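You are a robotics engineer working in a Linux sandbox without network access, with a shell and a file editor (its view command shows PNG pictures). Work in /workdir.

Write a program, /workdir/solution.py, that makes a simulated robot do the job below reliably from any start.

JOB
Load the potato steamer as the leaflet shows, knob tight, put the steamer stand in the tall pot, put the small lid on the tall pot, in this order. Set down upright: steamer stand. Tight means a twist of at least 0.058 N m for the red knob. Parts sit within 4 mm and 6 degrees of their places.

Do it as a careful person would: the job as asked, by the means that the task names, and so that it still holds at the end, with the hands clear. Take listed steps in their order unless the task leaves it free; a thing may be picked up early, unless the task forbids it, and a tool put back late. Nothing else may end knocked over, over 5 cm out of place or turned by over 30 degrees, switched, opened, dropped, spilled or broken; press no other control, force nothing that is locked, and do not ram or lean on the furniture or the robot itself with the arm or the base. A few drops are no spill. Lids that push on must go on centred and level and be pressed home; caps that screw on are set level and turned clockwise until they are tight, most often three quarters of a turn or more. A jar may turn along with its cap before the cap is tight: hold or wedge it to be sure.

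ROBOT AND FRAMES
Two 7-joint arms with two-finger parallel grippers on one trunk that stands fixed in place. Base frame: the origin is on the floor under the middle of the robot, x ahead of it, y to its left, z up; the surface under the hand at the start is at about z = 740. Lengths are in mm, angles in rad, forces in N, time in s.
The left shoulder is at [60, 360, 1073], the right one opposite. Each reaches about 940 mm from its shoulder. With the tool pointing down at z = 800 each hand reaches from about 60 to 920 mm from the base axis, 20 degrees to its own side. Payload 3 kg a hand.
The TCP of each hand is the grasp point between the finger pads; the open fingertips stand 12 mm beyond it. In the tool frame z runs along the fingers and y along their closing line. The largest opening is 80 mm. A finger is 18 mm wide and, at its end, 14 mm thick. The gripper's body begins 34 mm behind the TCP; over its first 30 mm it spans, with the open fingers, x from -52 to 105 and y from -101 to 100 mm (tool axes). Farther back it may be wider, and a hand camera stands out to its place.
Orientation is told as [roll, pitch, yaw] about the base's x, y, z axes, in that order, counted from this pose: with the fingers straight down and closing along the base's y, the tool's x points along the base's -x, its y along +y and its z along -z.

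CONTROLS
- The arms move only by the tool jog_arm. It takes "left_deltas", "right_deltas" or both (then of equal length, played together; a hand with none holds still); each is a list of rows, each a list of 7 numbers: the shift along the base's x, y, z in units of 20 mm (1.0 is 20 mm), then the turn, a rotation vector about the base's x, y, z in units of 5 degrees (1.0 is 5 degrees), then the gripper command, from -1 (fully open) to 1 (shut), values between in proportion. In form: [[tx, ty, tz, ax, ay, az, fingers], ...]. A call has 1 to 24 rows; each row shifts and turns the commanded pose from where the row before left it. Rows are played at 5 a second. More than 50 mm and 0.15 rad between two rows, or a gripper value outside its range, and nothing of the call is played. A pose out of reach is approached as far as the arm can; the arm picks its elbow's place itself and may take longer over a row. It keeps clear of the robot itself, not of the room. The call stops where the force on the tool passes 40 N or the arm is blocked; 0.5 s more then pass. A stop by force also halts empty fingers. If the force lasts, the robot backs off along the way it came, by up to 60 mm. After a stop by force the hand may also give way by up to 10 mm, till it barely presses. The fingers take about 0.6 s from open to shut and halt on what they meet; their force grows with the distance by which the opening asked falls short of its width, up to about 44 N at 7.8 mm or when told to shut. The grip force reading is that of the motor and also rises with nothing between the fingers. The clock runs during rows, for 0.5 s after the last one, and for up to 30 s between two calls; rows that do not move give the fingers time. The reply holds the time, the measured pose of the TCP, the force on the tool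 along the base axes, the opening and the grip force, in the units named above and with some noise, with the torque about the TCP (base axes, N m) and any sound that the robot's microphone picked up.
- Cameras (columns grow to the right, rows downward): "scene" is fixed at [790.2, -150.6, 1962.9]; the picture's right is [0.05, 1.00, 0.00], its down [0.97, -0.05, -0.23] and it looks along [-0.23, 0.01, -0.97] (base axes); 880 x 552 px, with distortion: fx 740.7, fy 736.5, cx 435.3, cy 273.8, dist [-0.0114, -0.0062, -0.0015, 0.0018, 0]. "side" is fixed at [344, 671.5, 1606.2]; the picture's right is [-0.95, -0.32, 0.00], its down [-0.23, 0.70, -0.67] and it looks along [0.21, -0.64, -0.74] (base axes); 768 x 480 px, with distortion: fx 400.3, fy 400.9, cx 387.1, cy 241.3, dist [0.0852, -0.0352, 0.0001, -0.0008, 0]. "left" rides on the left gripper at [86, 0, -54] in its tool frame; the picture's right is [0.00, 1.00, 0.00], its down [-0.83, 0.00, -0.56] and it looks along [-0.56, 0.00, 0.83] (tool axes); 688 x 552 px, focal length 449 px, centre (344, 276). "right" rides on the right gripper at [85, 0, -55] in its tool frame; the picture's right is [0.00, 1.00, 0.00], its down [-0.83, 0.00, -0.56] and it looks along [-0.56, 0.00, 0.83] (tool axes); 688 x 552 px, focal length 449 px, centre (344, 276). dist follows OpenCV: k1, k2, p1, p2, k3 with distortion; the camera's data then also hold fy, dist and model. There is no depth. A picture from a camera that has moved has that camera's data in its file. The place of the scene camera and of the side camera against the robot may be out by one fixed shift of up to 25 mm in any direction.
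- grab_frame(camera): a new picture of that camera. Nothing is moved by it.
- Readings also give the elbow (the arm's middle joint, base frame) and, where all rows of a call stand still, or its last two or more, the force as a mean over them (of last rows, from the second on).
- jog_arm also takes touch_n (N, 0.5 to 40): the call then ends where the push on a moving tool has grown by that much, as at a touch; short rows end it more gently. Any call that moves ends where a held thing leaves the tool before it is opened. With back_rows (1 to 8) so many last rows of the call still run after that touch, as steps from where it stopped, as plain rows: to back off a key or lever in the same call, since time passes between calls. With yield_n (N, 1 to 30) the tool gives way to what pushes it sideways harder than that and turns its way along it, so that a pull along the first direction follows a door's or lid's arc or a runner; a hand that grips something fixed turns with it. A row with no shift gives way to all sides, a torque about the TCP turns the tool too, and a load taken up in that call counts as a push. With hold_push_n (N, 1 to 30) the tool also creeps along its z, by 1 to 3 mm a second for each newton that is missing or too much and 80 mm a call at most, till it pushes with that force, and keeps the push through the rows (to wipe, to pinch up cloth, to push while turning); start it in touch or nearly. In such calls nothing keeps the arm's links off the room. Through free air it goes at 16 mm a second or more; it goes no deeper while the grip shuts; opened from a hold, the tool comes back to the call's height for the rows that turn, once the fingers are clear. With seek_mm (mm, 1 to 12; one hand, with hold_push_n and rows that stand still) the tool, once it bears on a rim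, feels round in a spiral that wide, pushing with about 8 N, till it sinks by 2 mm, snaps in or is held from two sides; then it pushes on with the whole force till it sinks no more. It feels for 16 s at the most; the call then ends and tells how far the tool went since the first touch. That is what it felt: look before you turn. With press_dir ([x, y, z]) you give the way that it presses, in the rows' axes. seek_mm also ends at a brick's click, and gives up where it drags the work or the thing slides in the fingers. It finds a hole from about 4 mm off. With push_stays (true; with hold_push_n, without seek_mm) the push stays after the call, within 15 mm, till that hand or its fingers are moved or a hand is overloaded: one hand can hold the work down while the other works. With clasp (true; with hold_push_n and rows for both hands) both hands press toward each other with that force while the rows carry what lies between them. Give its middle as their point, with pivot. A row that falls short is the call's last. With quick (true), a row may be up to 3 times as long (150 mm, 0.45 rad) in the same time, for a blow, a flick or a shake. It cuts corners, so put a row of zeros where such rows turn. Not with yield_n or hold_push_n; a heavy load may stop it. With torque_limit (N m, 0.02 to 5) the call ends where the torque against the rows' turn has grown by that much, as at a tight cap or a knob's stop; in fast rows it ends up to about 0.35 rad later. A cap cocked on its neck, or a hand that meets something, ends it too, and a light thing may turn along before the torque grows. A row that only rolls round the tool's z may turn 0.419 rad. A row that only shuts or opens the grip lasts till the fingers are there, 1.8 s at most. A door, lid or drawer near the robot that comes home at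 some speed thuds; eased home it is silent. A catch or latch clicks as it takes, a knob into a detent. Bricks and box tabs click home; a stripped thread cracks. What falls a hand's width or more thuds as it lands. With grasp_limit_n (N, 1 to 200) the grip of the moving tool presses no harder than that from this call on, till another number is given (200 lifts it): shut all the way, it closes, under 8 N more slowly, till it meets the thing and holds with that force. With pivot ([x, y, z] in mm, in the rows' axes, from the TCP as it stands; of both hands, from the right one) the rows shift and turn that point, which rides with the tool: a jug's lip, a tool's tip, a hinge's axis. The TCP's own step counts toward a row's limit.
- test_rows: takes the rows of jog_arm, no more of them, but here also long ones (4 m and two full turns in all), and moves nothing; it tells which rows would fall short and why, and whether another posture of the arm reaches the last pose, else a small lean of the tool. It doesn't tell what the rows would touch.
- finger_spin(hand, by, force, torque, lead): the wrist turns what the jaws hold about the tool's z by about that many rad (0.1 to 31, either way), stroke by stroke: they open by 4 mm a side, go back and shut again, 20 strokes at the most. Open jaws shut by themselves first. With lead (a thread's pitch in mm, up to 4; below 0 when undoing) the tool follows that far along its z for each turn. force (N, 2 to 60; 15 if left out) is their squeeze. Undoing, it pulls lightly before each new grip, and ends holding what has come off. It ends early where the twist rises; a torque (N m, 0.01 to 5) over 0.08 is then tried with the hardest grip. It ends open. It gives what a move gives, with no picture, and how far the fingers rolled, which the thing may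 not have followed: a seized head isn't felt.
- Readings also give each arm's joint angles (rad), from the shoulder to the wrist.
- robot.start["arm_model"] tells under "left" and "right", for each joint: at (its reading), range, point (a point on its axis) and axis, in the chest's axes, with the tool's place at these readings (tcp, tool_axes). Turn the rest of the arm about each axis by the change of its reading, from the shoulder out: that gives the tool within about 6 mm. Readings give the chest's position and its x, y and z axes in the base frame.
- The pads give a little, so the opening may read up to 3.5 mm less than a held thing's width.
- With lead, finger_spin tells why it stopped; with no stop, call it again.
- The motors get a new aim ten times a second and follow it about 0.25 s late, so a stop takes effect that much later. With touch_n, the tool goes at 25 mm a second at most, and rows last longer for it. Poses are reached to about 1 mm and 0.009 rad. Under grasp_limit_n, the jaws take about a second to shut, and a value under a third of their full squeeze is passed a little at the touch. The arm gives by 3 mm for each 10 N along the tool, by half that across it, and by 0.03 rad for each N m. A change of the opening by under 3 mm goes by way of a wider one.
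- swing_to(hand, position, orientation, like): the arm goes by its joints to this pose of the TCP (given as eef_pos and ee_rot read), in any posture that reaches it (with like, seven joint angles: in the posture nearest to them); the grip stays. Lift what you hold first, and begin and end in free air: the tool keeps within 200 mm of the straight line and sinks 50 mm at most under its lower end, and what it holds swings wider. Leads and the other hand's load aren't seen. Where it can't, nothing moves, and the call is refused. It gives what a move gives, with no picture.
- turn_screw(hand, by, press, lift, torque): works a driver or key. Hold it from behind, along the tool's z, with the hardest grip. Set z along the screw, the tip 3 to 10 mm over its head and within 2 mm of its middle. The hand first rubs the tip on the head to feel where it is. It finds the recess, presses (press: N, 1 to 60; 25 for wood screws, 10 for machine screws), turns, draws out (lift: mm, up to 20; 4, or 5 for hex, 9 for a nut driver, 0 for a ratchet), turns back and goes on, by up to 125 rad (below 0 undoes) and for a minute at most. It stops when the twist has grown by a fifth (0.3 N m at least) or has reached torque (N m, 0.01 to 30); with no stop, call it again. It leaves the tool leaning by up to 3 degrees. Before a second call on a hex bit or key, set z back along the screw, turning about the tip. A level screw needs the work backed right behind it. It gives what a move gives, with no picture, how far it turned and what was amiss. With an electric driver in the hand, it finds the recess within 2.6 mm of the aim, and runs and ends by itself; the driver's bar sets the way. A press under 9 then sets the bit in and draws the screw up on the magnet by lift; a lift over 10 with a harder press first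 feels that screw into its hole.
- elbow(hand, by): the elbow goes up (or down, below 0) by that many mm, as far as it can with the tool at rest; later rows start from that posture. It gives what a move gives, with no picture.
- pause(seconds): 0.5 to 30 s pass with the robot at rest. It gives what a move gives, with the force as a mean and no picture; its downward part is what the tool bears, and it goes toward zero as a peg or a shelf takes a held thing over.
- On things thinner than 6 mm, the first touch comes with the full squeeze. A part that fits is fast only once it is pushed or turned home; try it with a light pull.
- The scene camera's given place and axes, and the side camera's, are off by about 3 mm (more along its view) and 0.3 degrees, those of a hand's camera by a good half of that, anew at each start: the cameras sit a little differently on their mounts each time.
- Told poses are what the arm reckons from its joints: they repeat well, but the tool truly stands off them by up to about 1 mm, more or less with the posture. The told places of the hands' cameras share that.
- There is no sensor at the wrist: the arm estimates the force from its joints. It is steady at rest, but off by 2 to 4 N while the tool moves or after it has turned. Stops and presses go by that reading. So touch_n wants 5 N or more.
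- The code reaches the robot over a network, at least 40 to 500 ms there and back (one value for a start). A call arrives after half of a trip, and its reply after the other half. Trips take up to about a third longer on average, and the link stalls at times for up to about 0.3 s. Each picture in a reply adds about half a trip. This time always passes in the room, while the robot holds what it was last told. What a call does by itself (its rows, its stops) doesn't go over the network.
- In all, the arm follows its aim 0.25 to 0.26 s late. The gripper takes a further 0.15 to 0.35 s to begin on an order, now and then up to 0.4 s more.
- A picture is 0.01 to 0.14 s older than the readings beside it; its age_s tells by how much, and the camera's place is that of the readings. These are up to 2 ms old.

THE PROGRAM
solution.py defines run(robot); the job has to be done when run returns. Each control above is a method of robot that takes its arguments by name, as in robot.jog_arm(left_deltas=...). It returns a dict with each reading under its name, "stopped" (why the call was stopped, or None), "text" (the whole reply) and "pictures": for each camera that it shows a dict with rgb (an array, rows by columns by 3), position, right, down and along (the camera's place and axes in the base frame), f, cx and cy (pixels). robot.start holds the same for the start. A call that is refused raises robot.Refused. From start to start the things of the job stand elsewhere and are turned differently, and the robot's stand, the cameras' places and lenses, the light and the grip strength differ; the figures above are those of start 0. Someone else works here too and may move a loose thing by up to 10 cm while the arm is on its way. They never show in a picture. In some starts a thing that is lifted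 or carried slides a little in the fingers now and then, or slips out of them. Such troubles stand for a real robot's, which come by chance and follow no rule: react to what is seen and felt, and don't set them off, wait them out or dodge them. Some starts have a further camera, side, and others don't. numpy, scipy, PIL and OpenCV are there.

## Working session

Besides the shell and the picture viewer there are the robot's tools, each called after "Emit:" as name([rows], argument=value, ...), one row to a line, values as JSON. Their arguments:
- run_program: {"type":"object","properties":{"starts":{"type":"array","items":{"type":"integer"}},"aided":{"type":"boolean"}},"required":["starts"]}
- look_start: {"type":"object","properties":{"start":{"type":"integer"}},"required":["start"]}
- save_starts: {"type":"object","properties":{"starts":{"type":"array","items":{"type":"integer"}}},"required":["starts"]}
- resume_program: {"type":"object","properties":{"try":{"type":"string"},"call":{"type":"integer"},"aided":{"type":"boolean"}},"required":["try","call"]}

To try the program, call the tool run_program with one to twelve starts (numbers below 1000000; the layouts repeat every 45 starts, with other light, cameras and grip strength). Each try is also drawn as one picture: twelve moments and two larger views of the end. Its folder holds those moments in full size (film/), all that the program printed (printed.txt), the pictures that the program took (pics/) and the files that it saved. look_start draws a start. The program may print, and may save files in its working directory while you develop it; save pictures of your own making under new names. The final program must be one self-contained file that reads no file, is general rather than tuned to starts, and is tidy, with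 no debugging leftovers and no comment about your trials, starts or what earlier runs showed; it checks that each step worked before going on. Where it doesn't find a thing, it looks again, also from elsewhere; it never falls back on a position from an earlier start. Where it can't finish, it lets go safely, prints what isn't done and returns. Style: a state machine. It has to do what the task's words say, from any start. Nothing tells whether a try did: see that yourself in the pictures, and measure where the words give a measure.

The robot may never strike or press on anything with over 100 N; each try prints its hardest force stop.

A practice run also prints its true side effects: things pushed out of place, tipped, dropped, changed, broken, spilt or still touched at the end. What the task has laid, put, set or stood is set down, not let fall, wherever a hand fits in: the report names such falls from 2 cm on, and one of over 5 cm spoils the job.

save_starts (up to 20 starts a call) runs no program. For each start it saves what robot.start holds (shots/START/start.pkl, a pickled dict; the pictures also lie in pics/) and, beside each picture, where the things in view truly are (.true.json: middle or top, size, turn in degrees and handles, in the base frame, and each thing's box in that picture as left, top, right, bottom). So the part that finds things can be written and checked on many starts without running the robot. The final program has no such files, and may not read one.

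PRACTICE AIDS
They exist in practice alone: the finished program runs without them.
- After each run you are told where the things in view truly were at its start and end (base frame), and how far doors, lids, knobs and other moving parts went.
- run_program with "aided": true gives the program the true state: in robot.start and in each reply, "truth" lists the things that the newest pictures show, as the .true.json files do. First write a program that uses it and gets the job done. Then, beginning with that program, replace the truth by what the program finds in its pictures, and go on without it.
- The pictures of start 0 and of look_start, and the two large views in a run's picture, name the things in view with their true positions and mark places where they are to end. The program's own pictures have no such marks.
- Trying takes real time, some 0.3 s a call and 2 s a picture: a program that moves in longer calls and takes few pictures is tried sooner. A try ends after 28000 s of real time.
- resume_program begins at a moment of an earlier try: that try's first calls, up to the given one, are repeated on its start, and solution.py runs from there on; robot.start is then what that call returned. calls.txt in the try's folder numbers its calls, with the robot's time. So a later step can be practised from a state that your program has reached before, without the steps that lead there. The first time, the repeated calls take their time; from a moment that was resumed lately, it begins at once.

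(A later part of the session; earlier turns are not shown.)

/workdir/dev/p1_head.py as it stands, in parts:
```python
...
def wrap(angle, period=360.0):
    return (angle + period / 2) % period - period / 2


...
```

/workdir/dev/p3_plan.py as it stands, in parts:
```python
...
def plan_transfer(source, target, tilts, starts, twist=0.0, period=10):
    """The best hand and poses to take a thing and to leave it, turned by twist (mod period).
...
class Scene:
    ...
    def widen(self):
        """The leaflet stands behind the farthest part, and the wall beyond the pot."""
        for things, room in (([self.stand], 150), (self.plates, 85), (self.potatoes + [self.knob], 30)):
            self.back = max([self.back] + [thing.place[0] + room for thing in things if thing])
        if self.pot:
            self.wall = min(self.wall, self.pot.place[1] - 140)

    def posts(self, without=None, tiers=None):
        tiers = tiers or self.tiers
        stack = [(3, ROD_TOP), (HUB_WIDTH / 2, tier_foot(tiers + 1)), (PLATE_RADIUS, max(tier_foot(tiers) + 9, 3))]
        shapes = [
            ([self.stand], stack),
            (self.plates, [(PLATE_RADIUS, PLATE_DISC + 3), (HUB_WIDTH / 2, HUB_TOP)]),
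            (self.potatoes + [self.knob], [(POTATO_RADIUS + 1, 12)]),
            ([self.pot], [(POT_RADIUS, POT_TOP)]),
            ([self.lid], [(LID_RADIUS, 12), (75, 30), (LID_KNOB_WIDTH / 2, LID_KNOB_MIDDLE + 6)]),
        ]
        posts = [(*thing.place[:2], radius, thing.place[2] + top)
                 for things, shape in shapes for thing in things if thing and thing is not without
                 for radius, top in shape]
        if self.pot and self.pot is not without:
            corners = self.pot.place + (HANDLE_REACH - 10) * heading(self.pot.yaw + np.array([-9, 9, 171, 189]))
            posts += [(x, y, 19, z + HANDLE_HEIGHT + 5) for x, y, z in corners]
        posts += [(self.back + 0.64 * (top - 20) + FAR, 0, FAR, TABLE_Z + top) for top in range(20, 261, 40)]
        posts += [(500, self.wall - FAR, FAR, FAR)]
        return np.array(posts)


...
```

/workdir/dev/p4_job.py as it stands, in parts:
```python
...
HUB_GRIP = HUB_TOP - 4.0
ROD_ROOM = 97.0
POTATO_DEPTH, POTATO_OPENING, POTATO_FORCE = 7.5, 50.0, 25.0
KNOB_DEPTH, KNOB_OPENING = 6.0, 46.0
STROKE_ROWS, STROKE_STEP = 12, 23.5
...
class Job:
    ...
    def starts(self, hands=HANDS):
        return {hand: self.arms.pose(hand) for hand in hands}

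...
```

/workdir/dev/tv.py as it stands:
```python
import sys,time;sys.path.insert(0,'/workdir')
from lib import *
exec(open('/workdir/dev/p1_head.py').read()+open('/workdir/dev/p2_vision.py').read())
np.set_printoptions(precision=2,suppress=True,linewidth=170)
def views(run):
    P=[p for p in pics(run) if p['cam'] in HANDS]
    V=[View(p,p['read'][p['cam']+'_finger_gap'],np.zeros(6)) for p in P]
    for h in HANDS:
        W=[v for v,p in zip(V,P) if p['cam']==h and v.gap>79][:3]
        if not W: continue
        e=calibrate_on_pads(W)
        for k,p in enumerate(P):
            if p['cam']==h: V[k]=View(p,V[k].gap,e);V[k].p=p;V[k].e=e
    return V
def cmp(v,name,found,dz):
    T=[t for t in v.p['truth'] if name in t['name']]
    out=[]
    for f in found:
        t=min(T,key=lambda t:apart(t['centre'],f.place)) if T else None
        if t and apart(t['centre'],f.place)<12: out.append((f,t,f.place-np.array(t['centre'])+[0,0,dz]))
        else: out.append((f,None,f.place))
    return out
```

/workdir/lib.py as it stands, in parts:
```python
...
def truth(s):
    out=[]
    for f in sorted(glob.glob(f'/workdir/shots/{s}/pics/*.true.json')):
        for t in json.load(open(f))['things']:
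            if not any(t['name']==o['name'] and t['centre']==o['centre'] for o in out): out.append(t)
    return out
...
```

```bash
        for short, left_y, right_y, tilt in LOOKOUTS:
            self.arms.opening = dict.fromkeys(HANDS, WIDE_OPEN)
            goals = {hand: pose_at((min(scene.back - short, 640), y, LOOKOUT_Z), tilt, 0)
                     for hand, y in zip(HANDS, (left_y, right_y))}
            self.arms.move({hand: plan_way(hand, self.arms.pose(hand), goal, TRAVEL_Z, scene.posts())
                            for hand, goal in goals.items()})
            for hand in HANDS:
                view = self.arms.look(hand)
                if hand not in self.wood:
                    self.wood[hand] = wood_warmth(view)
                    self.arms.camera_error[hand] = calibrate_on_pads([view])
                    view.correct(self.arms.camera_error[hand])
                views.append(view)
            missing = self.take_stock(views)
            if not missing:
                break
        else:
            raise Setback("not found: " + ", ".join(missing))
        if not self.calibrated:
            return State.CALIBRATE
        if self.stand_in_pot:
            return State.TAKE_LID
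        return State.INSPECT_POT if scene.stand.place[2] > TABLE_Z + 4 else State.INSPECT_STAND

    def take_stock(self, views):
        """Note where the things are in these pictures. Gives the names of those that are missing."""
        scene = self.scene

        def everywhere(find, z, spacing, **options):
            return distinct([thing for view in views
                             for thing in find(view, view.on_level(view.centre, z), 420, **options)], spacing)

        def best(things):
            return things[0] if things else None

        lid_on_pot = self.stand_in_pot and best(everywhere(find_lid, TABLE_Z + POT_TOP - LID_SINK, 100))
        scene.lid = lid_on_pot or best(everywhere(find_lid, TABLE_Z, 100))
        if not lid_on_pot:
            scene.pot = best(everywhere(find_pot, TABLE_Z, 100))
        stand_found = self.stand_in_pot or self.recognise_stand(views, everywhere)
        for view in views:
            if scene.pot:
                view.hide(drum(scene.pot.place, POT_RADIUS - 4, (0, POT_TOP - 8)) if False else drum(scene.pot.place, 1, (0, 1)))
        scene.plates, scene.potatoes, scene.knob = [], [], None
        if stand_found and scene.tiers < TIERS:
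            scene.plates = [plate for plate in everywhere(find_plates, TABLE_Z + TRAY_FLOOR, 100)
                            if all(apart(plate.place, thing.place) > 70 for thing in (scene.stand, scene.lid) if thing)]
        if stand_found and self.potatoes_left():
            scene.potatoes = [potato for potato in everywhere(find_potatoes, TABLE_Z + 2 + POTATO_MIDDLE, 24)
                              if not self.behind_stand(potato)]
        if stand_found and not self.knob_set:
            scene.knob = best(everywhere(find_knobs, TABLE_Z + 2 + KNOB_MIDDLE, 24))
        scene.widen()
        found = {"stand": stand_found, "pot": scene.pot, "lid": scene.lid, "knob": scene.knob or self.knob_set,
                 "plates": len(scene.plates) >= TIERS - scene.tiers, "potatoes": len(scene.potatoes) >= self.potatoes_left()}
        return [name for name, there in found.items() if not there]

    def recognise_stand(self, views, everywhere):
        """Find the stand near its last place or in the pot, with a plate more or less than thought."""
        scene = self.scene
        options = [(stand, 0) for stand in everywhere(find_bare_stand, TABLE_Z, 100)] if scene.tiers <= 1 else []
        if scene.stand and not options:
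            places = [at_height(scene.stand.place, TABLE_Z)]
            if self.knob_tight and scene.pot:
                places = [place for place in places if apart(place, scene.pot.place) > POT_RADIUS]
                places.append(at_height(scene.pot.place, TABLE_Z + POT_FLOOR))
            counts = [tiers for tiers in range(1, TIERS + 1) if abs(tiers - scene.tiers) <= (not self.knob_set)]
            options = [(stand, tiers) for view, place, tiers in product(views, places, counts)
                       for stand in find_stand(view, place, 130, tiers)]
        if options:
            scene.stand, tiers = max(options, key=lambda option: option[0].score)
            if tiers != scene.tiers:
                scene.empty_cups = list(CUP_ANGLES) if tiers > scene.tiers else []
                scene.tiers = tiers
        return bool(options)

    def behind_stand(self, thing):
        """Whether the line of sight to a sighting passes through the plates on the stand."""
        stand, sight = self.scene.stand, thing.eye - thing.place
        heights = stand.place[2] + tier_foot(np.arange(self.scene.tiers) + 1) + CUP_SEAT
        return any(apart(thing.place + sight * (z - thing.place[2]) / sight[2], stand.place) < PLATE_RADIUS for z in heights)

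    def calibrate(self):
        """Looks at the stand from opposite sides tell how each camera is turned on its mount."""
        looks = []
        for hand, yaw in (("right", 0), ("left", -135), ("left", 45)):
            self.use(hand)
            view = self.look_at(self.scene.stand.place, 340, yaw)
            self.confirm_stand(view)
            looks.append((HANDS.index(hand), view, view.pixel(self.scene.stand.place)))
        errors = np.array([self.arms.camera_error[hand] for hand in HANDS])

        def misfit(x):
            errors[:, 3:5] = x[2:].reshape(2, 2)
            misses = []
            for index, view, pixel in looks:
                view.correct(errors[index])
                misses.append(view.on_level(pixel, TABLE_Z)[:2] - x[:2])
            return np.r_[np.ravel(misses), x[2:] / 10]

        fit = least_squares(misfit, np.r_[self.scene.stand.place[:2], np.zeros(4)])
        if abs(misfit(fit.x)).max() > 1.5:
            raise Setback("the stand moved between the looks")
        self.arms.camera_error = dict(zip(HANDS, errors))
        self.scene.stand.place = at_height(fit.x, TABLE_Z)
        self.calibrated = True
        return State.TAKE_PLATE

    def inspect_stand(self):
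        """Look down on the stand, and choose the next step of the leaflet from what is there."""
        scene = self.scene
        self.use(self.hand)
        top = scene.stand.place + max(tier_foot(scene.tiers) + PLATE_DISC, 0) * UP
        view = self.look_at(top, TRAVEL_Z + 95 - top[2])
        scene.stand = first_of(find_stand(view, scene.stand.place, 20, scene.tiers), "stand")
        cups = read_cups(view, scene.stand, scene.tiers) if scene.tiers else []
        scene.empty_cups = [angle for angle, (_, potato) in zip(CUP_ANGLES, cups) if not potato]
        if len(scene.potatoes) < self.potatoes_left():
            raise Setback("a potato is not in its cup")
        if self.knob_tight:
            return State.TAKE_STAND
        if self.knob_set:
            return State.TIGHTEN_KNOB
        if scene.tiers and self.plan_knob(scene.knob).cost > 4 and apart(scene.knob.place, self.free_place) > 20:
            return State.FREE_KNOB
        if scene.empty_cups:
            return State.TAKE_POTATO
        return State.TAKE_PLATE if scene.tiers < TIERS else State.TAKE_KNOB

    # ------------------------------------------------------------------ plates

    def plan_plate(self, plate):
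        """The hand leans far over, so that the rod can pass it; the cups end over those below."""
        scene = self.scene
        source = Spot(plate.place + HUB_GRIP * plate.axes[:, 2], 0, 50, scene.posts(plate))
        target = Spot(scene.stand.place + (tier_foot(scene.tiers + 1) + HUB_GRIP) * UP, 0, 50, scene.posts(scene.stand))
        twist, period = (wrap(scene.stand.yaw - plate.yaw, 120), 120) if scene.tiers else (0, 10)
        return plan_transfer(source, target, (45, 42), self.starts(), twist, period)

    def take_plate(self):
        scene = self.scene
        plate = min(scene.plates, key=lambda plate: self.plan_plate(plate).cost + apart(plate.place, scene.stand.place) / 100)
        self.take(plate, "plate", self.plan_plate, lambda *where: find_plates(*where, least=0.4), 140, HUB_WIDTH)
        self.held.place[1] -= (self.held.place + HUB_GRIP * self.held.axes[:, 2])[1]
        scene.plates = [other for other in scene.plates if other is not plate]
        self.free_place = at_height(plate.place, TABLE_Z + TRAY_FLOOR)
        return State.THREAD_PLATE

    def measure_held_plate(self, view):
        """Note how the plate lies in the fingers, which it may have slid or swung in."""
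        fits = []
        for swing, slide in product((0, -5, 5), (0, -4)):
            guess = Thing(turn("y", swing) @ (self.held.place + slide * self.held.axes[:, 2]), 0, turn("y", swing) @ self.held.axes)
            fits.append(fit_rings(view, PLATE_RINGS + HUB_RINGS, guess.carried_by(view.tcp, view.tool), 10, 10, (14, 7, 4, 2)))
        plate = max(fits, key=lambda fit: fit.score)
        if plate.score < 0.2:
            raise Setback("the plate does not show in the fingers as it should")
        self.held = plate.seen_from(view.tcp, view.tool)
        view.hide(drum(plate.place, PLATE_RADIUS + 1, [PLATE_DISC], plate.axes))

    def thread_plate(self):
        scene, arms, hand = self.scene, self.arms, self.hand
        for _ in range(3):
            lookout = pose_at(at_height(scene.stand.place, 1130), 12, self.plan.leave[5], CAMERA_PLACE)
            arms.travel(hand, lookout, PLATE_CARRY_Z)
            view = arms.look(hand)
            self.measure_held_plate(view)
            self.confirm_stand(view)
            yaw = self.held.carried_by(UP, tool_axes(self.plan.leave)).yaw
            if scene.tiers:
                yaw += wrap(scene.stand.yaw - yaw, 120)
            foot = tier_foot(scene.tiers + 1)
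            seated = self.held.pose_to_be(scene.stand.place + foot * UP, yaw, self.plan.leave[5])
            short = max(scene.stand.place[2] + ROD_TOP - ROD_ROOM - seated[2], -2)
            arms.move({hand: [raised(seated, ROD_TOP - foot + 50), raised(seated, ROD_TOP - foot + 12)]})
            arms.move({hand: [raised(seated, ROD_TOP - foot + 5)]})
            arms.feel(hand, raised(seated, short), stride=5)
            if arms.pose(hand)[2] < seated[2] + max(short, 0) + 3:
                self.let_go()
                scene.tiers += 1
                scene.empty_cups = list(CUP_ANGLES)
                return State.INSPECT_STAND
            arms.move({hand: [at_z(arms.pose(hand), TRAVEL_Z)]}, 10)
        raise Setback("the plate does not go down the rod")

    # ---------------------------------------------------------------- potatoes

    def cup_spot(self, angle):
        """The potato is let go a little over its seat, so that the fingertips stay off the plate."""
        scene = self.scene
        seat = scene.stand.place + (tier_foot(scene.tiers) + CUP_SEAT) * UP + CUP_CIRCLE * heading(scene.stand.yaw + angle)
        return Spot(seat + 5.5 * UP, POTATO_DEPTH, POTATO_OPENING, scene.posts())

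    def plan_potato(self, potato):
        source = Spot(potato.place, POTATO_DEPTH, POTATO_OPENING, self.scene.posts(potato), potato.rims)
        plans = [plan_transfer(source, self.cup_spot(angle), (0, 15, -15, -22, 25, 35), self.starts())
                 for angle in self.scene.empty_cups]
        return min(plans, key=lambda plan: plan.cost)

    def take_potato(self):
        """Those next to the stand go first, before the stack is tall."""
        scene = self.scene
        potatoes = sorted(scene.potatoes[:self.potatoes_left()], key=lambda potato: apart(potato.place, scene.stand.place))
        potato = next((potato for potato in potatoes if self.plan_potato(potato).cost < 6), potatoes[0])
        self.take(potato, "potato", self.plan_potato, self.on_ground(find_potatoes, POTATO_MIDDLE), 70,
                  2 * POTATO_RADIUS, POTATO_FORCE)
        scene.potatoes = [other for other in scene.potatoes if other is not potato]
        return State.SEAT_POTATO

    def seat_potato(self):
        scene, leave = self.scene, self.plan.leave
        angle = min(scene.empty_cups, key=lambda angle: apart(self.cup_spot(angle).point, leave))
        self.arms.travel(self.hand, at_z(leave, max(TRAVEL_Z, leave[2] + 120)))
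        view = self.arms.look(self.hand)
        view.hide(drum(view.tcp, 19, (-10, 20), view.tool))
        self.confirm_stand(view)
        pose = self.cup_spot(angle).pose(*leave[4:])
        self.arms.move({self.hand: [at_z(pose, TRAVEL_Z - 20), raised(pose, 30)]})
        if self.lower(pose, 12, 0) > 5:
            raise Setback("the potato met something over its cup")
        self.let_go()
        scene.empty_cups.remove(angle)
        return State.INSPECT_STAND

    # -------------------------------------------------------------------- knob

    def knob_spot(self, knob, tiers=None):
        return Spot(knob.place, KNOB_DEPTH, KNOB_OPENING, self.scene.posts(knob, tiers), knob.rims)

    def rod_spot(self, stand_place, height):
        """The knob's place on the rod, that high over where it is tight."""
        middle = stand_place + (tier_foot(TIERS + 1) + height + KNOB_MIDDLE) * UP
        return Spot(middle, KNOB_DEPTH, KNOB_OPENING, self.scene.posts(self.scene.stand))

    def plan_knob(self, knob):
        return plan_transfer(self.knob_spot(knob, TIERS), self.rod_spot(self.scene.stand.place, KNOB_TRAVEL), (0,), self.starts())

    def free_knob(self):
        aside = Thing(self.free_place + KNOB_MIDDLE * UP)

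        def plan_for(knob):
            return plan_transfer(self.knob_spot(knob), self.knob_spot(aside), (0, 12, -12, -22, 22, 32), self.starts())

        self.take(self.scene.knob, "knob", plan_for, self.on_ground(find_knobs, KNOB_MIDDLE), 70, KNOB_WIDTH)
        self.arms.travel(self.hand, raised(self.plan.leave, 60))
        self.lower(self.plan.leave, 15, 5)
        self.let_go()
        self.scene.knob = aside
        return State.INSPECT_STAND

    def take_knob(self):
        self.take(self.scene.knob, "knob", self.plan_knob, self.on_ground(find_knobs, KNOB_MIDDLE), 70, KNOB_WIDTH)
        self.scene.knob = None
        return State.SET_KNOB

    def stroke_yaw(self):
        """The yaw from which the wrist has a whole clockwise stroke before it."""
        return bearing(self.hand, self.scene.stand.place) + SIDE[self.hand] * SPIN_MIDDLE + STROKE_ROWS * STROKE_STEP / 2

    def knob_height(self, view):
        """Height of the middle of the knob that is between the upright fingers."""
        sightings = [knob for depth in (6, 12, 0) for knob in find_knobs(view, view.tcp - depth * UP, 25)]
        sight = first_of(sightings, "knob").place - view.eye
        return view.eye[2] + sight[2] * apart(view.tcp, view.eye) / np.linalg.norm(sight[:2])

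    def set_knob(self):
        scene, arms, hand = self.scene, self.arms, self.hand
        for aside in (0, 2, -2):
            yaw = self.stroke_yaw()
            arms.travel(hand, raised(self.rod_spot(scene.stand.place, KNOB_TRAVEL).pose(0, yaw), 70))
            view = arms.look(hand)
            depth = view.tcp[2] - self.knob_height(view)
            view.hide(drum(view.tcp, 17, (-8, depth + KNOB_MIDDLE), view.tool))
            self.confirm_stand(view)
            pose = pose_at(self.rod_spot(scene.stand.place, KNOB_TRAVEL).point, 0, yaw, (aside, 0, depth))
            arms.move({hand: [raised(pose, 20)]})
            arms.move({hand: [raised(pose, 12)]})
            touched = arms.feel(hand, raised(pose, -5), 6, 2)
            if touched and abs(arms.pose(hand)[2] - pose[2]) < 3.5:
                self.knob_set, self.knob_turned = True, 0.0
                return State.TIGHTEN_KNOB
        raise Setback("the knob does not go onto the rod")

    def turn_knob(self, rows, step):
        """Turn clockwise, and follow the thread down."""
        row = self.arms.row(self.hand, (0, 0, -THREAD_PITCH * step / 360), (0, 0, -step))
        self.arms.play({self.hand: [row] * rows})
        self.knob_turned += rows * step

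    def grip_knob_anew(self):
        arms, hand = self.arms, self.hand
        arms.let_go(hand, KNOB_OPENING)
        here = arms.pose(hand)
        height = max(KNOB_TRAVEL - THREAD_PITCH * self.knob_turned / 360, 0)
        change = self.rod_spot(at_height(here, TABLE_Z), height - 2).pose(0, self.stroke_yaw()) - here
        arms.play({hand: [arms.row(hand, change[:3] / 13, (0, 0, change[5] / 13))] * 13})
        arms.grip(hand, KNOB_WIDTH)

    def tighten_knob(self):
        """Run the knob down, then turn on while pressing the stand to the table, until that has to give."""
        scene, arms = self.scene, self.arms
        if not arms.held_width[self.hand]:
            spot = self.rod_spot(scene.stand.place, KNOB_TRAVEL)
            self.plan = plan_transfer(spot, spot, (0,), self.starts())
            self.use(self.plan.hand)
            arms.opening[self.hand] = KNOB_OPENING
            arms.travel(self.hand, spot.pose(0, self.stroke_yaw()))
            self.grip_knob_anew()
        while self.knob_turned + STROKE_ROWS * STROKE_STEP < 360 * (KNOB_TRAVEL - 0.4) / THREAD_PITCH:
            self.turn_knob(STROKE_ROWS, STROKE_STEP)
            self.grip_knob_anew()
        for _ in range(5):
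            arms.play({self.hand: [arms.row(self.hand, (0, 0, -1.0))] * 2})
            self.confirm_stand(arms.look(self.hand))
            for _ in range(5):
                yaw = scene.stand.yaw
                self.turn_knob(6, 9)
                view = arms.look(self.hand)
                self.confirm_stand(view)
                if yaw - scene.stand.yaw > 35:
                    if self.knob_height(view) > self.rod_spot(scene.stand.place, 3).point[2]:
                        raise Setback("the knob jams before it is down")
                    self.let_go()
                    self.knob_tight = True
                    return State.INSPECT_STAND
            self.grip_knob_anew()
        raise Setback("the knob does not get tight")

    # ----------------------------------------------------------- stand and lid

    def pot_spot(self):
        return self.rod_spot(at_height(self.scene.pot.place, TABLE_Z + POT_FLOOR), -3)

    def plan_stand(self, stand):
        return plan_transfer(self.rod_spot(stand.place, -3), self.pot_spot(), (0, 8, -8, 16, -16, -22), self.starts(["right"]))

    def take_stand(self):
        scene = self.scene
        self.use("right")
        view = self.look_at(scene.pot.place + POT_TOP * UP, 270, 0)
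        scene.pot = first_of(find_pot(view, scene.pot.place, 20), "pot")
        self.take(scene.stand, "stand", self.plan_stand, lambda *where: find_stand(*where, TIERS), 80, KNOB_WIDTH)
        return State.LOWER_STAND

    def lower_stand(self):
        scene, arms = self.scene, self.arms
        if apart(scene.stand.place, scene.pot.place) > POT_RADIUS:
            arms.travel("right", at_z(self.plan.leave, STAND_CARRY_Z), STAND_CARRY_Z, 20)
            self.watch_pot()
            pose = self.pot_spot().pose(*self.plan.leave[4:])
            arms.move({"right": [at_z(pose, STAND_CARRY_Z - 10)]})
        else:
            pose = self.plan.leave
            arms.move({"right": [raised(self.plan.take, 8), raised(pose, 8)]}, 4)
        arms.feel("right", raised(pose, -5), 10, 5)
        if arms.pose("right")[2] > pose[2] + 15:
            raise Setback("the stand met something on its way into the pot")
        self.let_go()
        scene.stand.place = at_height(scene.pot.place, TABLE_Z + POT_FLOOR)
        return State.INSPECT_POT

    def watch_pot(self):
        """The load hides the pot from the hand that bears it, so the other hand looks."""
        scene, arms = self.scene, self.arms
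        rim = scene.pot.place + POT_TOP * UP
        arms.travel("left", pose_at(rim, -12, -75, CAMERA_PLACE + 600 * CAMERA_AXES[2]))
        view = arms.look("left")
        self.park("left")
        view.hide(drum(arms.pose("right")[:3], PLATE_RADIUS, (-135, 0)))
        first_of(find_pot(view, scene.pot.place, 8), "pot")

    def inspect_pot(self):
        scene = self.scene
        self.use("right")
        view = self.look_at(scene.pot.place + POT_TOP * UP, 270, 0)
        scene.pot = first_of(find_pot(view, scene.pot.place, 20), "pot")
        scene.stand = first_of(find_stand(view, at_height(scene.pot.place, TABLE_Z + POT_FLOOR), 22, TIERS), "stand")
        if apart(scene.stand.place, scene.pot.place) > PLACE_TOLERANCE or scene.stand.slant > 5:
            self.setbacks[self.progress()] += 1
            return State.TAKE_STAND
        self.stand_in_pot = True
        return State.TAKE_LID

    def lid_spot(self, foot):
        return Spot(foot + LID_KNOB_MIDDLE * UP, 3, 62, self.scene.posts(self.scene.lid))

    def lid_seat(self):
        return at_height(self.scene.pot.place, TABLE_Z + POT_TOP - LID_SINK)

    def plan_lid(self, lid):
        source = self.lid_spot(lid.place + LID_KNOB_MIDDLE * (lid.axes[:, 2] - UP))
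        return plan_transfer(source, self.lid_spot(self.lid_seat()), (0, 10, -10, 20, -20), self.starts(["right"]))

    def take_lid(self):
        self.take(self.scene.lid, "lid", self.plan_lid, find_lid, 130, LID_KNOB_WIDTH)
        return State.SET_LID

    def set_lid(self):
        scene, arms = self.scene, self.arms
        arms.travel("right", raised(self.plan.leave, 100), LID_CARRY_Z, 30)
        view = arms.look("right")
        view.hide(drum(view.tcp, 22, (-8, 28), view.tool))
        scene.pot = first_of(find_pot(view, scene.pot.place, 12), "pot")
        if self.lower(self.lid_spot(self.lid_seat()).pose(*self.plan.leave[4:]), 20, 5) > 15:
            raise Setback("the lid met something over the pot")
        self.let_go(LID_CARRY_Z)
        scene.lid.place = self.lid_seat()
        return State.INSPECT_LID

    def inspect_lid(self):
        scene = self.scene
        view = self.look_at(scene.pot.place + POT_TOP * UP, 270, 0)
        scene.lid = first_of(find_lid(view, self.lid_seat(), 30), "lid")
        if np.linalg.norm(scene.lid.place - self.lid_seat()) > PLACE_TOLERANCE or scene.lid.slant > 3:
            self.setbacks[self.progress()] += 1
            return State.TAKE_LID
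        self.lid_on = True
        return State.FINISH

    # ------------------------------------------------------------------ ending

    def recover(self):
        arms, hand = self.arms, self.hand
        if arms.held_width[hand] and self.knob_tight == self.knob_set:
            height = max(PLATE_CARRY_Z, STAND_CARRY_Z * self.knob_tight)
            arms.travel(hand, raised(self.plan.take, 60), height, 25)
            self.lower(self.plan.take, 40, 3)
        here = arms.pose(hand)
        arms.let_go(hand, max(arms.opening[hand], min(arms.gap(hand) + 18, WIDE_OPEN)), max(TRAVEL_Z, min(here[2] + 60, LID_CARRY_Z)))
        return State.SURVEY

    def finish(self):
        undone = {f"{TIERS - self.scene.tiers} plate(s) not on the stand": self.scene.tiers < TIERS,
                  f"{self.potatoes_left()} potato(es) not loaded": self.potatoes_left(),
                  "knob not tight": not self.knob_tight, "stand not in the pot": not self.stand_in_pot,
                  "lid not on the pot": not self.lid_on}
        left = [text for text, so in undone.items() if so]
        print("Not done: " + ", ".join(left) + "." if left else "The steamer is loaded and in the pot, and the lid is on.")
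        for hand in HANDS:
            self.park(hand)


def run(robot):
    Job(robot).run()
E
python3 - <<'E'
v=open('/workdir/dev/p2_vision.py').read()
v=v.replace("@dataclass\nclass Thing","@dataclass(eq=False)\nclass Thing")
v=v.replace('''self.axes[2, 2], -1, 1)))
''','''self.axes[2, 2], -1, 1)))

    def seen_from(self, tcp, tool):
        """The same thing in the tool's axes."""
        return Thing((self.place - tcp) @ tool, self.score, tool.T @ self.axes)

    def carried_by(self, tcp, tool):
        """A thing given in the tool's axes, back in the base frame."""
        return Thing(tcp + tool @ self.place, self.score, tool @ self.axes)

    def pose_to_be(self, place, yaw, hand_yaw):
        """The pose, near that yaw of the hand, that holds this thing level at a place and yaw."""
        tool = turn("z", yaw) @ self.axes.T
        angles = Rotation.from_matrix(tool * (-1, 1, -1)).as_euler("xyz", degrees=True)
        return np.r_[place - tool @ self.place, angles[:2], hand_yaw + wrap(angles[2] - hand_yaw)]
''')
open('/workdir/dev/p2_vision.py','w').write(v)
p=open('/workdir/dev/p3_plan.py').read()
p=p.replace("def bearing(","def at_z(pose, z):\n    return raised(pose, z - pose[2])\n\n\ndef bearing(")
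p=p.replace("raised(start, max(height - start[2], 0)), raised(goal, max(height - goal[2], 0))","at_z(start, max(height, start[2])), at_z(goal, max(height, goal[2]))").replace("raised(here, max(height - here[2], 0))","at_z(here, max(height, here[2]))")
open('/workdir/dev/p3_plan.py','w').write(p)
j=open('/workdir/dev/p4_job.py').read()
a=j.index("        for view in views:\n            if scene.pot:");b=j.index("        scene.plates, scene.potatoes, scene.knob = [], [], None")
j=j[:a]+j[b:]
j=j.replace("        self.held = None\n","        self.held = None\n        self.free_place = None\n")
open('/workdir/dev/p4_job.py','w').write(j)
E
cat > dev/p9_debug.py <<'E'


# ---- development logger (not part of the final program)
import pickle, time, traceback, sys
np.set_printoptions(precision=1, suppress=True, linewidth=200)
LOG = open("log.txt", "w")
G = dict(n=0, state="", truth=[], job=None)
def log(*a):
    t = G["job"].arms.readings["t"] if G["job"] else 0
    print(f"{t:6.1f}", *a, file=LOG); LOG.flush()
_step = Job.step
def step(self, state):
    G["job"] = self; G["state"] = state.name
    log("==", state.name, self.progress())
    r = _step(self, state)
    if r is State.RECOVER: log("SETBACK")
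    return r
Job.step = step
_sb = Setback.__init__
def sb(self, *a): log("!!", *a); _sb(self, *a)
Setback.__init__ = sb
def look(self, hand):
    r = self.robot.grab_frame(camera=hand); p = dict(r["pictures"][hand]); G["truth"] = r.get("truth") or []
    j = G["job"]
    q = dict(p, truth=G["truth"], cam=hand, error=self.camera_error[hand], read={k: v for k, v in self.readings.items() if k not in ("pictures", "truth", "arm_model")},
             tiers=j.scene.tiers, stand=j.scene.stand and (j.scene.stand.place, j.scene.stand.yaw), held=j.held and (j.held.place, j.held.axes), wood=j.wood.get(hand))
    del q["rgb"]; q["jpg"] = cv2.imencode(".png", np.asarray(p["rgb"]))[1]
    pickle.dump(q, open(f"p{G['n']:03d}_{G['state']}.pkl", "wb")); log("look", G["n"], hand); G["n"] += 1
    st = [t for t in G["truth"] if "stand" in t["name"]]
    if st and G["state"].startswith(("INSPECT", "TIGHT")):
        c = np.array(st[0]["centre"])
        log("  truth", [(t["name"].split()[-1], *t["centre"], t["yaw"], t["tilt"]) for t in G["truth"] if apart(t["centre"], c) < 75])
    return View(p, self.gap(hand), self.camera_error[hand])
Arms.look = look
_play = Arms.play
def play(self, rows, **o):
    try: return _play(self, rows, **o)
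    finally:
        R = self.readings
        for h in rows: log("  ", sys._getframe(1).f_code.co_name, h[0], len(rows[h]), self.pose(h), "F", R[h + "_wrist_force"], R[h + "_wrist_torque"][2], "gap", R[h + "_finger_gap"], R[h + "_grasp_force"], np.degrees(R[h + "_joint angles"]).round().astype(int), (R.get("stopped") or "")[:150], [(k, R[k]) for k in R if "sound" in k or "reach" in k or "hear" in k] or "")
        for k in [k for k in R if "sound" in k or "reach" in k or "hear" in k]: del R[k]
Arms.play = play
def wrapfind(fn, key):
    f = globals()[fn]
    def g(view, near, reach, *a, **k):
        out = f(view, near, reach, *a, **k)
        if reach < 200:
            T = [t for t in G["truth"] if key in t["name"]]
            log("  ", fn, np.array(near), [(o.place, round(float(o.score), 2), round(o.yaw, 1), round(o.slant, 1), "err", o.place[:2] - min(T, key=lambda t: apart(t["centre"], o.place))["centre"][:2] if T else "") for o in out])
        return out
    globals()[fn] = g
for fn, key in [("find_plates", "plate"), ("find_bare_stand", "stand"), ("find_pot", "tall"), ("find_lid", "lid"), ("find_knobs", "knob"), ("find_potatoes", "scrub")]: wrapfind(fn, key)
_rc = read_cups
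def read_cups(view, stand, tiers):
    out = _rc(view, stand, tiers); log("   cups", [(s[:2], p and (p.place - s)[:2], p and round(float(p.score), 2)) for s, p in out]); return out
_mh = Job.measure_held_plate
def mh(self, view):
    a = self.held; _mh(self, view); b = self.held
    log("   held", a.place, "->", b.place, Rotation.from_matrix(b.axes @ a.axes.T).as_rotvec(degrees=True), round(b.score, 2))
Job.measure_held_plate = mh
_tk = Job.take
def tk(self, *a, **k):
    _tk(self, *a, **k); log("   plan", self.plan)
Job.take = tk
_ts = Job.take_stock
def ts(self, *a):
    t = time.process_time(); m = _ts(self, *a); s = self.scene
    log("   stock", m, round(time.process_time() - t, 1), s.back, s.tiers, [(p.place[:2].round(), round(float(p.score), 2)) for p in [s.stand, s.pot, s.lid, s.knob] + s.plates + s.potatoes if p], self.arms.camera_error); return m
Job.take_stock = ts
_kh = Job.knob_height
def kh(self, view):
    z = _kh(self, view); log("   knob z", round(z, 1), "tcp", view.tcp); return z
Job.knob_height = kh
E
cat > mk.sh <<'E'
cd /workdir; cat dev/p1_head.py dev/p2_vision.py dev/p3_plan.py dev/p4_job.py "$@" > solution.py; python3 -m py_compile solution.py && wc -l solution.py
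E
sh mk.sh dev/p9_debug.py
cat > dev/t2.py <<'E'
# offline planner test on true layouts
exec(open('/workdir/dev/tv.py').read()+open('/workdir/dev/p3_plan.py').read()+open('/workdir/dev/p4_job.py').read())
def fmt(p): return f"{p.hand[0]}{p.take[4]:.0f}/{p.take[5]:.0f}>{p.leave[5]:.0f}:{p.cost:.1f}"
for s in map(int,sys.argv[1:]):
    class R: start=load(s)
    j=Job(R);sc=j.scene;T=truth(s);t0=time.time()
    def get(n,mid=None): return [Thing(at_height(t['centre'],t['foot_top_z'][0]+(mid or 0)),1,turn('z',t['yaw']+90)) for t in T if n in t['name']]
    if not(get('stand') and get('tall') and get('lid') and get('knob')): print(s,'incomplete');continue
    sc.stand,sc.pot,sc.lid,sc.knob=get('stand')[0],get('tall')[0],get('lid')[0],get('knob',16)[0];sc.plates=get('plate');sc.potatoes=get('scrub',14);sc.widen()
    o=f'{s}: K {fmt(j.plan_knob(sc.knob))}'
    for tier in range(3):
        if sc.plates:
            pl=min(sc.plates,key=lambda p:j.plan_plate(p).cost+apart(p.place,sc.stand.place)/100);P=j.plan_plate(pl);o+=' | P '+fmt(P);sc.plates.remove(pl)
            sc.stand.axes=turn('z',pl.yaw+P.leave[5]-P.take[5])
        sc.tiers+=1;sc.empty_cups=list(CUP_ANGLES)
        for k in range(3):
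            if not sc.potatoes:break
            ps=sorted(sc.potatoes,key=lambda p:apart(p.place,sc.stand.place));p=next((p for p in ps if j.plan_potato(p).cost<6),ps[0]);P=j.plan_potato(p)
            o+=f' {P.hand[0]}{P.take[4]:.0f}:{P.cost:.1f}';sc.potatoes.remove(p);sc.empty_cups.remove(min(sc.empty_cups,key=lambda a:apart(j.cup_spot(a).point,P.leave)))
    print(o,'| S',fmt(j.plan_stand(sc.stand)),'L',fmt(j.plan_lid(sc.lid)),f'{time.time()-t0:.0f}s',flush=True)
E
python3 dev/t2.py $(seq 0 2 29) > /tmp/o1 2>&1 & python3 dev/t2.py $(seq 1 2 29) > /tmp/o2 2>&1; wait; cat /tmp/o1 /tmp/o2
```

```text
1507 solution.py
0: K r0/-20>-20:1.0 | P l45/50>50:0.1 l15:0.7 r15:0.6 l0:3.4 | P l45/0>53:0.1 l15:0.5 r15:0.6 r25:0.8 | P l45/0>55:0.1 r15:0.5 r25:0.8 r25:1.0 | S r16/120>140:101.6 L r10/20>20:0.2 6s
2: K r0/0>0:102.8 | P l45/0>0:0.0 r15:0.8 r15:2.1 l25:0.7 | P l45/0>0:0.0 r0:0.8 l15:0.7 r25:0.9 | P l45/40>40:0.0 l15:0.7 l15:0.9 l15:1.0 | S r16/110>140:102.2 L r20/160>70:102.1 6s
4: K l0/0>0:1.1 | P l45/50>50:0.1 l15:0.6 l15:0.7 l25:0.9 | P l45/50>50:0.1 l0:0.6 l15:0.7 r15:0.9 | P l45/50>50:0.1 l0:0.7 l15:0.6 l15:0.9 | S r-16/-30>-30:101.6 L r10/40>40:0.3 6s
6: K l0/0>0:0.7 | P l45/0>0:0.0 l15:1.2 l15:0.7 r25:0.8 | P l45/50>50:0.1 r15:0.6 r15:0.7 l15:0.7 | P l45/10>10:0.0 l15:0.6 r15:0.7 r25:1.0 | S r16/120>150:101.8 L r10/10>30:0.3 5s
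8: K l0/0>0:0.2 | P l45/40>40:0.0 l25:1.1 r-15:1.6 l0:3.6 | P l45/40>40:0.0 r0:0.5 l15:0.5 r15:0.8 | P l45/-70>-99:0.1 l15:0.4 l0:0.7 r15:0.8 | S r-22/-20>10:102.1 L r-10/-10>-70:0.6 5s
10: K l0/0>0:202.7 | P l45/30>30:0.0 l15:0.5 l25:0.7 l25:0.9 | P l45/0>-51:0.1 l15:0.3 r15:0.4 l15:0.8 | P l45/-60>-111:0.2 r15:0.5 r15:0.4 l0:0.5 | S r-22/140>20:102.1 L r0/0>0:0.3 5s
12: K r0/30>30:2.8 | P l45/0>0:0.0 l15:0.5 l25:0.8 l25:0.9 | P l45/40>-6:0.1 l15:0.6 l15:0.7 r25:1.0 | P l45/-20>-66:0.1 r25:0.7 r15:0.8 r25:1.1 | S r16/120>150:101.7 L r10/10>30:0.3 5s
14: K r0/10>10:0.3 | P l45/0>0:0.0 r15:0.8 l25:0.6 l35:1.1 | P l45/50>7:0.1 r15:0.5 l25:0.7 r25:1.0 | P l45/-20>-63:0.1 r25:0.8 l15:0.8 r25:1.4 | S r16/130>150:101.8 L r10/40>40:0.3 5s
16: K l0/10>10:0.3 | P l45/30>30:0.0 r15:0.6 l15:0.7 r0:2.4 | P l45/30>24:0.0 r15:0.4 l15:0.6 r15:0.6 | P l45/50>57:0.1 l15:0.6 r15:0.7 r25:0.8 | S r16/110>160:101.7 L r0/0>0:0.2 5s
18: K r0/-80>-40:202.6 | P l45/0>0:0.0 r25:1.2 l15:0.6 l15:0.8 | P l45/-50>6:0.2 r0:0.4 r15:0.6 l15:0.6 | P l45/10>10:0.0 r15:0.5 r25:0.8 r35:1.5 | S r16/110>140:101.7 L r10/10>10:0.2 6s
20: K l0/0>0:101.9 | P l45/50>50:0.1 l15:3.0 l15:0.6 l25:0.8 | P l45/80>70:0.1 l15:0.5 l0:0.4 l15:0.8 | P l45/10>54:0.1 r15:0.6 l0:0.6 r25:1.2 | S r-16/-30>-20:101.6 L r10/110>80:0.4 5s
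22: K l0/-80>-80:0.3 | P l45/50>50:0.1 r-15:1.6 l15:0.6 l25:3.5 | P l42/70>70:0.2 l15:0.5 l15:0.5 r15:0.7 | P l45/60>53:0.1 r15:0.4 l0:0.8 r15:0.9 | S r-22/-20>10:102.0 L r0/0>0:0.1 5s
24: K l0/80>30:203.1 | P l45/0>0:0.0 r15:0.5 l25:0.7 r25:0.7 | P l45/0>0:0.0 l15:0.6 r0:0.8 l15:0.8 | P l45/0>0:0.0 l15:0.6 r25:0.9 r35:1.4 | S r16/110>140:101.6 L r10/30>30:0.3 5s
26: K l0/-110>-110:3.2 | P l45/40>40:0.0 l15:0.6 l25:0.7 r25:3.1 | P l45/-60>-96:0.1 r-15:3.8 l15:0.5 l0:0.7 | P l45/-60>-96:0.1 l15:0.5 l0:0.7 r35:1.5 | S r-16/-20>10:101.7 L r0/0>0:0.1 5s
28: K l0/-80>-80:0.9 | P l45/0>0:0.0 l15:0.5 r15:0.8 l15:0.7 | P l45/-30>2:0.1 r15:0.7 r0:0.6 l25:0.7 | P l45/0>21:0.0 l15:0.6 r15:0.9 r25:1.1 | S r16/120>150:101.7 L r10/40>40:0.3 4s
1: K l0/0>0:0.4 | P l45/20>20:0.0 l15:2.3 l25:0.6 r15:0.9 | P l45/20>20:0.0 l15:0.4 l15:0.6 r15:0.9 | P l45/20>20:0.0 r15:0.6 l15:0.7 r25:1.1 | S r-16/-20>-20:101.8 L r10/20>20:0.2 6s
3: K l0/0>0:1.4 | P l45/60>80:0.2 r15:0.6 r-15:3.2 l-22:1.5 | P l45/50>70:0.2 r15:0.5 r15:0.5 l-22:2.1 | P l45/90>78:0.3 r15:0.6 r15:0.8 r15:1.2 | S r-22/-30>-20:102.0 L r-10/-40>-70:0.4 6s
5: K l0/-220>-190:202.9 | P l45/60>60:0.1 l15:1.8 l15:0.8 l-15:0.9 | P l45/90>59:0.2 l15:0.5 l25:0.7 l0:1.0 | P l45/60>60:0.1 l0:0.5 l0:0.7 l-15:102.7 | S r-22/-20>-20:102.0 L r-10/0>-70:0.7 7s
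7: K l0/-130>-130:1.7 | P l45/60>80:0.1 l-22:5.4 l-15:1.0 l-22:1.9 | P l45/60>80:0.1 r15:0.7 l15:0.7 l-15:2.8 | P l45/90>-130:0.6 l0:0.7 r25:1.3 r15:2.2 | S r-22/-20>-30:102.1 L r-10/-20>-70:0.6 4s
9: K l0/80>30:203.0 | P l45/0>0:0.0 l25:0.7 l25:0.9 r15:0.9 | P l45/-40>-10:0.1 l15:0.9 l25:0.7 r25:0.8 | P l45/0>-8:0.0 r15:0.7 l15:0.7 r35:1.8 | S r16/110>140:101.8 L r10/40>40:0.4 5s
11: K l0/0>0:0.3 | P l45/10>10:0.0 l15:0.5 l25:0.6 r15:1.0 | P l45/10>10:0.0 l0:1.3 r15:0.7 l15:1.0 | P l45/-70>-70:0.1 r15:0.6 r25:1.0 r15:1.1 | S r-22/120>20:102.1 L r0/0>0:0.2 5s
13: K r0/10>10:0.5 | P l45/0>0:0.0 r15:0.7 l15:0.7 r25:0.8 | P l45/10>10:0.0 r15:0.9 l15:0.5 l15:0.6 | P l45/0>0:0.0 r15:0.7 l15:0.7 r25:1.1 | S r16/120>150:101.8 L r10/30>30:0.2 5s
15: K r0/10>10:3.2 | P l45/40>40:0.0 l25:2.9 l15:0.6 l15:0.8 | P l45/-70>-105:0.1 r15:0.6 l15:0.6 l15:0.6 | P l45/-70>-105:0.1 r15:0.4 l0:0.6 l0:0.8 | S r-22/-20>-30:102.0 L r0/0>0:0.5 5s
17: K l0/0>0:0.7 | P l45/20>20:0.0 r15:0.6 r15:1.1 l25:0.7 | P l45/50>50:0.1 r15:0.5 r15:0.7 l15:0.7 | P l45/30>30:0.0 r15:0.4 r25:0.8 r15:1.5 | S r16/110>150:101.7 L r0/0>0:0.2 5s
19: K l0/30>30:0.4 | P l45/60>60:0.1 l15:0.6 r15:0.8 l15:0.9 | P l45/-80>-144:0.4 l15:0.5 l0:0.6 r15:0.7 | P l45/60>60:0.1 r15:0.5 r15:0.7 r15:1.2 | S r-22/-30>-30:102.0 L r0/0>0:0.2 5s
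21: K l0/0>0:0.6 | P l45/0>0:0.0 r15:0.8 l25:0.7 r15:0.7 | P l45/40>14:0.1 r15:0.6 r15:0.7 l15:0.8 | P l45/30>4:0.1 r25:0.8 r15:0.8 r0:1.7 | S r16/120>140:101.7 L r10/30>30:0.2 5s
23: K r0/0>0:1.1 | P l45/50>50:0.1 l15:0.6 l15:0.8 l25:1.0 | P l45/-50>-131:0.3 l15:0.6 l15:0.7 l15:1.0 | P l45/60>60:0.1 r25:1.0 r25:1.1 r15:2.7 | S r-16/-20>-20:101.7 L r10/40>40:0.2 5s
25: K l0/0>0:101.6 | P l45/60>60:0.1 l15:1.6 r-15:2.5 l-15:3.6 | P l45/-90>61:0.5 r0:0.7 l0:0.3 l15:0.6 | P l45/30>59:0.1 r0:0.3 r15:0.8 l0:0.8 | S r-22/-20>20:101.9 L r-10/0>-70:0.7 5s
27: K l0/0>0:1.9 | P l45/70>80:0.2 l25:0.8 l15:0.8 l25:102.2 | P l45/70>80:0.1 l15:0.7 r25:1.3 l-15:3.1 | P l45/90>100:0.5 r-15:1.0 l0:0.9 r25:3.7 | S r-16/30>-100:103.1 L r-10/0>-50:0.6 5s
29: K l0/0>0:1.6 | P l45/60>70:0.1 l15:0.7 r15:1.1 r15:0.7 | P l45/90>72:0.2 l0:0.5 r15:0.7 r15:0.6 | P l45/70>66:0.1 r25:0.8 r15:0.7 l25:13.2 | S r-22/-30>-30:102.0 L r-10/-40>-70:0.5 5s
```

```bash
cd /workdir && cat > ed.py <<'E'
import sys
def sub(f,*pairs):
    p='/workdir/dev/'+f;s=open(p).read()
    for a,b in zip(pairs[::2],pairs[1::2]):
        if s.count(a)!=1: print('!!!! count',s.count(a),repr(a[:70]));continue
        s=s.replace(a,b)
    open(p,'w').write(s)
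def between(f,a,b,new):
    p='/workdir/dev/'+f;s=open(p).read();i=s.index(a);j=s.index(b,i+1)
    open(p,'w').write(s[:i]+new+s[j:])
E
python3 - <<'E'
from ed import *
sub('p3_plan.py',"def posts(self, without=None, tiers=None):","def posts(self, *without, tiers=None):","if thing and thing is not without","if thing and thing not in without","if self.pot and self.pot is not without:","if self.pot:")
sub('p4_job.py',"self.scene.posts(knob, tiers)","self.scene.posts(knob, tiers=tiers)","KNOB_OPENING, self.scene.posts(self.scene.stand))","KNOB_OPENING, self.scene.posts(self.scene.stand, self.scene.pot))",
"""        twist, period = (wrap(scene.stand.yaw - plate.yaw, 120), 120) if scene.tiers else (0, 10)
        return plan_transfer(source, target, (45, 42), self.starts(), twist, period)""",
"""        twist = wrap((scene.stand.yaw if scene.tiers else FIRST_CUP_YAW) - plate.yaw, 120)
        return plan_transfer(source, target, (45, 42), self.starts(), twist, 120)""","ROD_ROOM = 97.0\n","ROD_ROOM = 97.0\nFIRST_CUP_YAW = 180.0\n")
E
sed -i "s/    for tier in range(3):/    if j.plan_knob(sc.knob).cost>4: o+=' F '+fmt(plan_transfer(j.knob_spot(sc.knob,1),j.knob_spot(Thing(np.array([550,300,800.]))),(0,12,-12,-22,22,32),j.starts()));sc.knob=None\n    for tier in range(3):/" dev/t2.py
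python3 dev/t2.py 27 29 2 5 7 10 > /tmp/o1 2>&1 & python3 dev/t2.py 3 9 18 20 24 25 > /tmp/o2 2>&1; wait; cat /tmp/o1 /tmp/o2
python3 -c "
from lib import *
for s in (2,29,27): print(s,[(t['name'][-5:],*t['centre'][:2]) for t in truth(s)])"
```

```text
27: K l0/0>0:1.9 | P l45/20>82:0.2 l-22:0.8 l25:0.8 r-22:1.4 | P l42/-80>-138:0.4 l15:0.7 r35:2.7 l0:1.1 | P l45/20>82:0.2 r15:0.9 l15:1.5 r-22:2.1 | S r-22/10>-60:1.3 L r-10/0>-50:0.6 4s
29: K l0/0>0:1.6 | P l45/-110>-142:0.3 l25:0.8 r-15:1.0 l-22:0.7 | P l45/-10>64:0.2 l0:0.4 r15:0.6 r15:0.7 | P l42/-80>-140:0.4 r25:0.8 r15:0.7 l25:11.6 | S r0/0>0:0.1 L r-10/-40>-70:0.5 6s
2: K r0/0>0:102.8 F l32/10>10:2.2 | P l45/0>-60:0.1 l25:0.9 r15:2.0 r25:1.0 | P l45/0>-60:0.1 r0:0.9 l15:0.6 r25:1.0 | P l45/-40>-100:0.2 l15:0.7 l15:0.9 l15:1.1 | S r16/20>20:0.4 L r20/160>70:102.1 6s
5: K l0/-220>-190:202.9 F l22/50>30:0.5 | P l45/0>59:0.1 l15:1.9 l15:0.6 r15:0.8 | P l45/-90>58:0.4 l15:0.5 l15:0.7 r15:0.6 | P l45/0>59:0.1 l0:0.5 l0:0.7 l-15:102.7 | S r-8/0>-70:0.6 L r-10/0>-70:0.7 6s
7: K l0/-130>-130:1.7 | P l45/20>80:0.2 l-22:5.2 r15:0.7 r-22:0.9 | P l45/20>80:0.2 r15:0.6 l-22:0.8 r-15:1.0 | P l42/-80>-140:0.4 l0:0.7 r15:1.5 r15:2.6 | S r16/170>70:0.9 L r-10/-20>-70:0.6 5s
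10: K l0/0>0:202.7 F l-12/-20>-160:1.2 | P l45/30>18:0.1 l15:0.5 l25:0.7 r25:0.9 | P l45/0>-63:0.1 l15:0.3 r15:0.4 l15:1.0 | P l45/-60>-3:0.2 r15:0.6 r15:0.5 l0:0.4 | S r8/50>50:0.3 L r0/0>0:0.3 5s
3: K l0/0>0:1.4 | P l45/20>78:0.3 r15:0.7 r25:3.6 l-22:0.8 | P l45/20>78:0.2 r15:0.5 l15:0.6 r15:1.0 | P l45/80>-134:0.7 r15:0.5 r15:0.8 r15:1.1 | S r0/0>0:0.0 L r-10/-40>-70:0.4 5s
9: K l0/80>30:203.0 F l12/-10>-10:0.7 | P l45/0>-59:0.1 l25:0.7 r25:0.9 r35:1.3 | P l45/30>1:0.1 l15:0.9 l25:0.7 r25:0.9 | P l45/-10>43:0.1 r15:0.8 l15:0.7 r35:1.8 | S r16/30>30:0.4 L r10/40>40:0.4 6s
18: K r0/-80>-40:202.6 F l12/10>10:0.7 | P l45/-20>-79:0.1 r25:1.2 l15:0.6 r25:0.9 | P l45/50>47:0.1 r0:0.4 r15:0.6 r25:1.0 | P l45/-10>51:0.1 r15:0.5 r25:0.8 r35:1.3 | S r8/10>10:0.2 L r10/10>10:0.2 6s
20: K l0/0>0:101.9 F l-12/20>-160:4.4 | P l45/0>56:0.1 l15:2.6 l15:0.5 r25:0.9 | P l45/80>-114:0.5 l15:0.5 l0:0.5 r15:0.8 | P l45/80>60:0.1 r15:0.6 l0:0.6 r25:1.1 | S r8/150>70:0.6 L r10/110>80:0.4 6s
24: K l0/80>30:203.1 F l22/0>0:0.4 | P l45/0>-60:0.1 l15:0.5 l25:0.7 r25:1.0 | P l45/0>-60:0.1 l15:0.6 r0:0.6 r25:0.9 | P l45/0>-60:0.1 l15:0.6 r25:0.8 r35:1.2 | S r8/30>30:0.3 L r10/30>30:0.3 6s
25: K l0/0>0:101.6 F l22/0>0:0.5 | P l45/0>60:0.1 l15:1.7 r15:2.4 l-15:3.3 | P l45/90>61:0.2 r0:0.6 l0:0.3 l15:0.6 | P l45/90>59:0.2 r0:0.4 r15:0.7 l0:0.7 | S r-8/0>-70:0.7 L r-10/0>-70:0.7 6s
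2 [('stand', 448.0, 65.0), ('plate', 360.0, 415.0), ('otato', 369.0, -59.0), ('otato', 308.0, -125.0), ('otato', 423.0, -116.0), ('plate', 324.0, 254.0), ('otato', 257.0, -32.0), ('otato', 260.0, -189.0), ('otato', 360.0, -177.0), ('plate', 520.0, 415.0), ('otato', 587.0, 6.0), ('otato', 583.0, 65.0), ('otato', 330.0, 67.0), (' knob', 254.0, 381.0), ('l pot', 434.0, -429.0), ('l lid', 650.0, -148.0)]
29 [('stand', 689.0, -19.0), ('plate', 572.0, 342.0), ('otato', 803.0, -87.0), ('otato', 545.0, -181.0), ('otato', 632.0, -343.0), ('plate', 656.0, 149.0), ('otato', 586.0, -70.0), ('otato', 840.0, 9.0), ('otato', 635.0, -265.0), ('plate', 762.0, 338.0), ('otato', 550.0, -10.0), ('otato', 528.0, -346.0), ('otato', 572.0, -124.0), (' knob', 834.0, 223.0), ('l pot', 685.0, -493.0), ('l lid', 820.0, -240.0)]
27 [('stand', 760.0, 66.0), ('plate', 611.0, 429.0), ('otato', 691.0, -224.0), ('otato', 545.0, -173.0), ('otato', 604.0, 82.0), ('plate', 607.0, 259.0), ('otato', 569.0, 23.0), ('otato', 581.0, -318.0), ('otato', 584.0, -236.0), ('plate', 771.0, 425.0), ('otato', 507.0, 34.0), ('otato', 658.0, -67.0), ('otato', 505.0, -238.0), (' knob', 533.0, 115.0), ('l pot', 760.0, -413.0), ('l lid', 820.0, -140.0)]
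```

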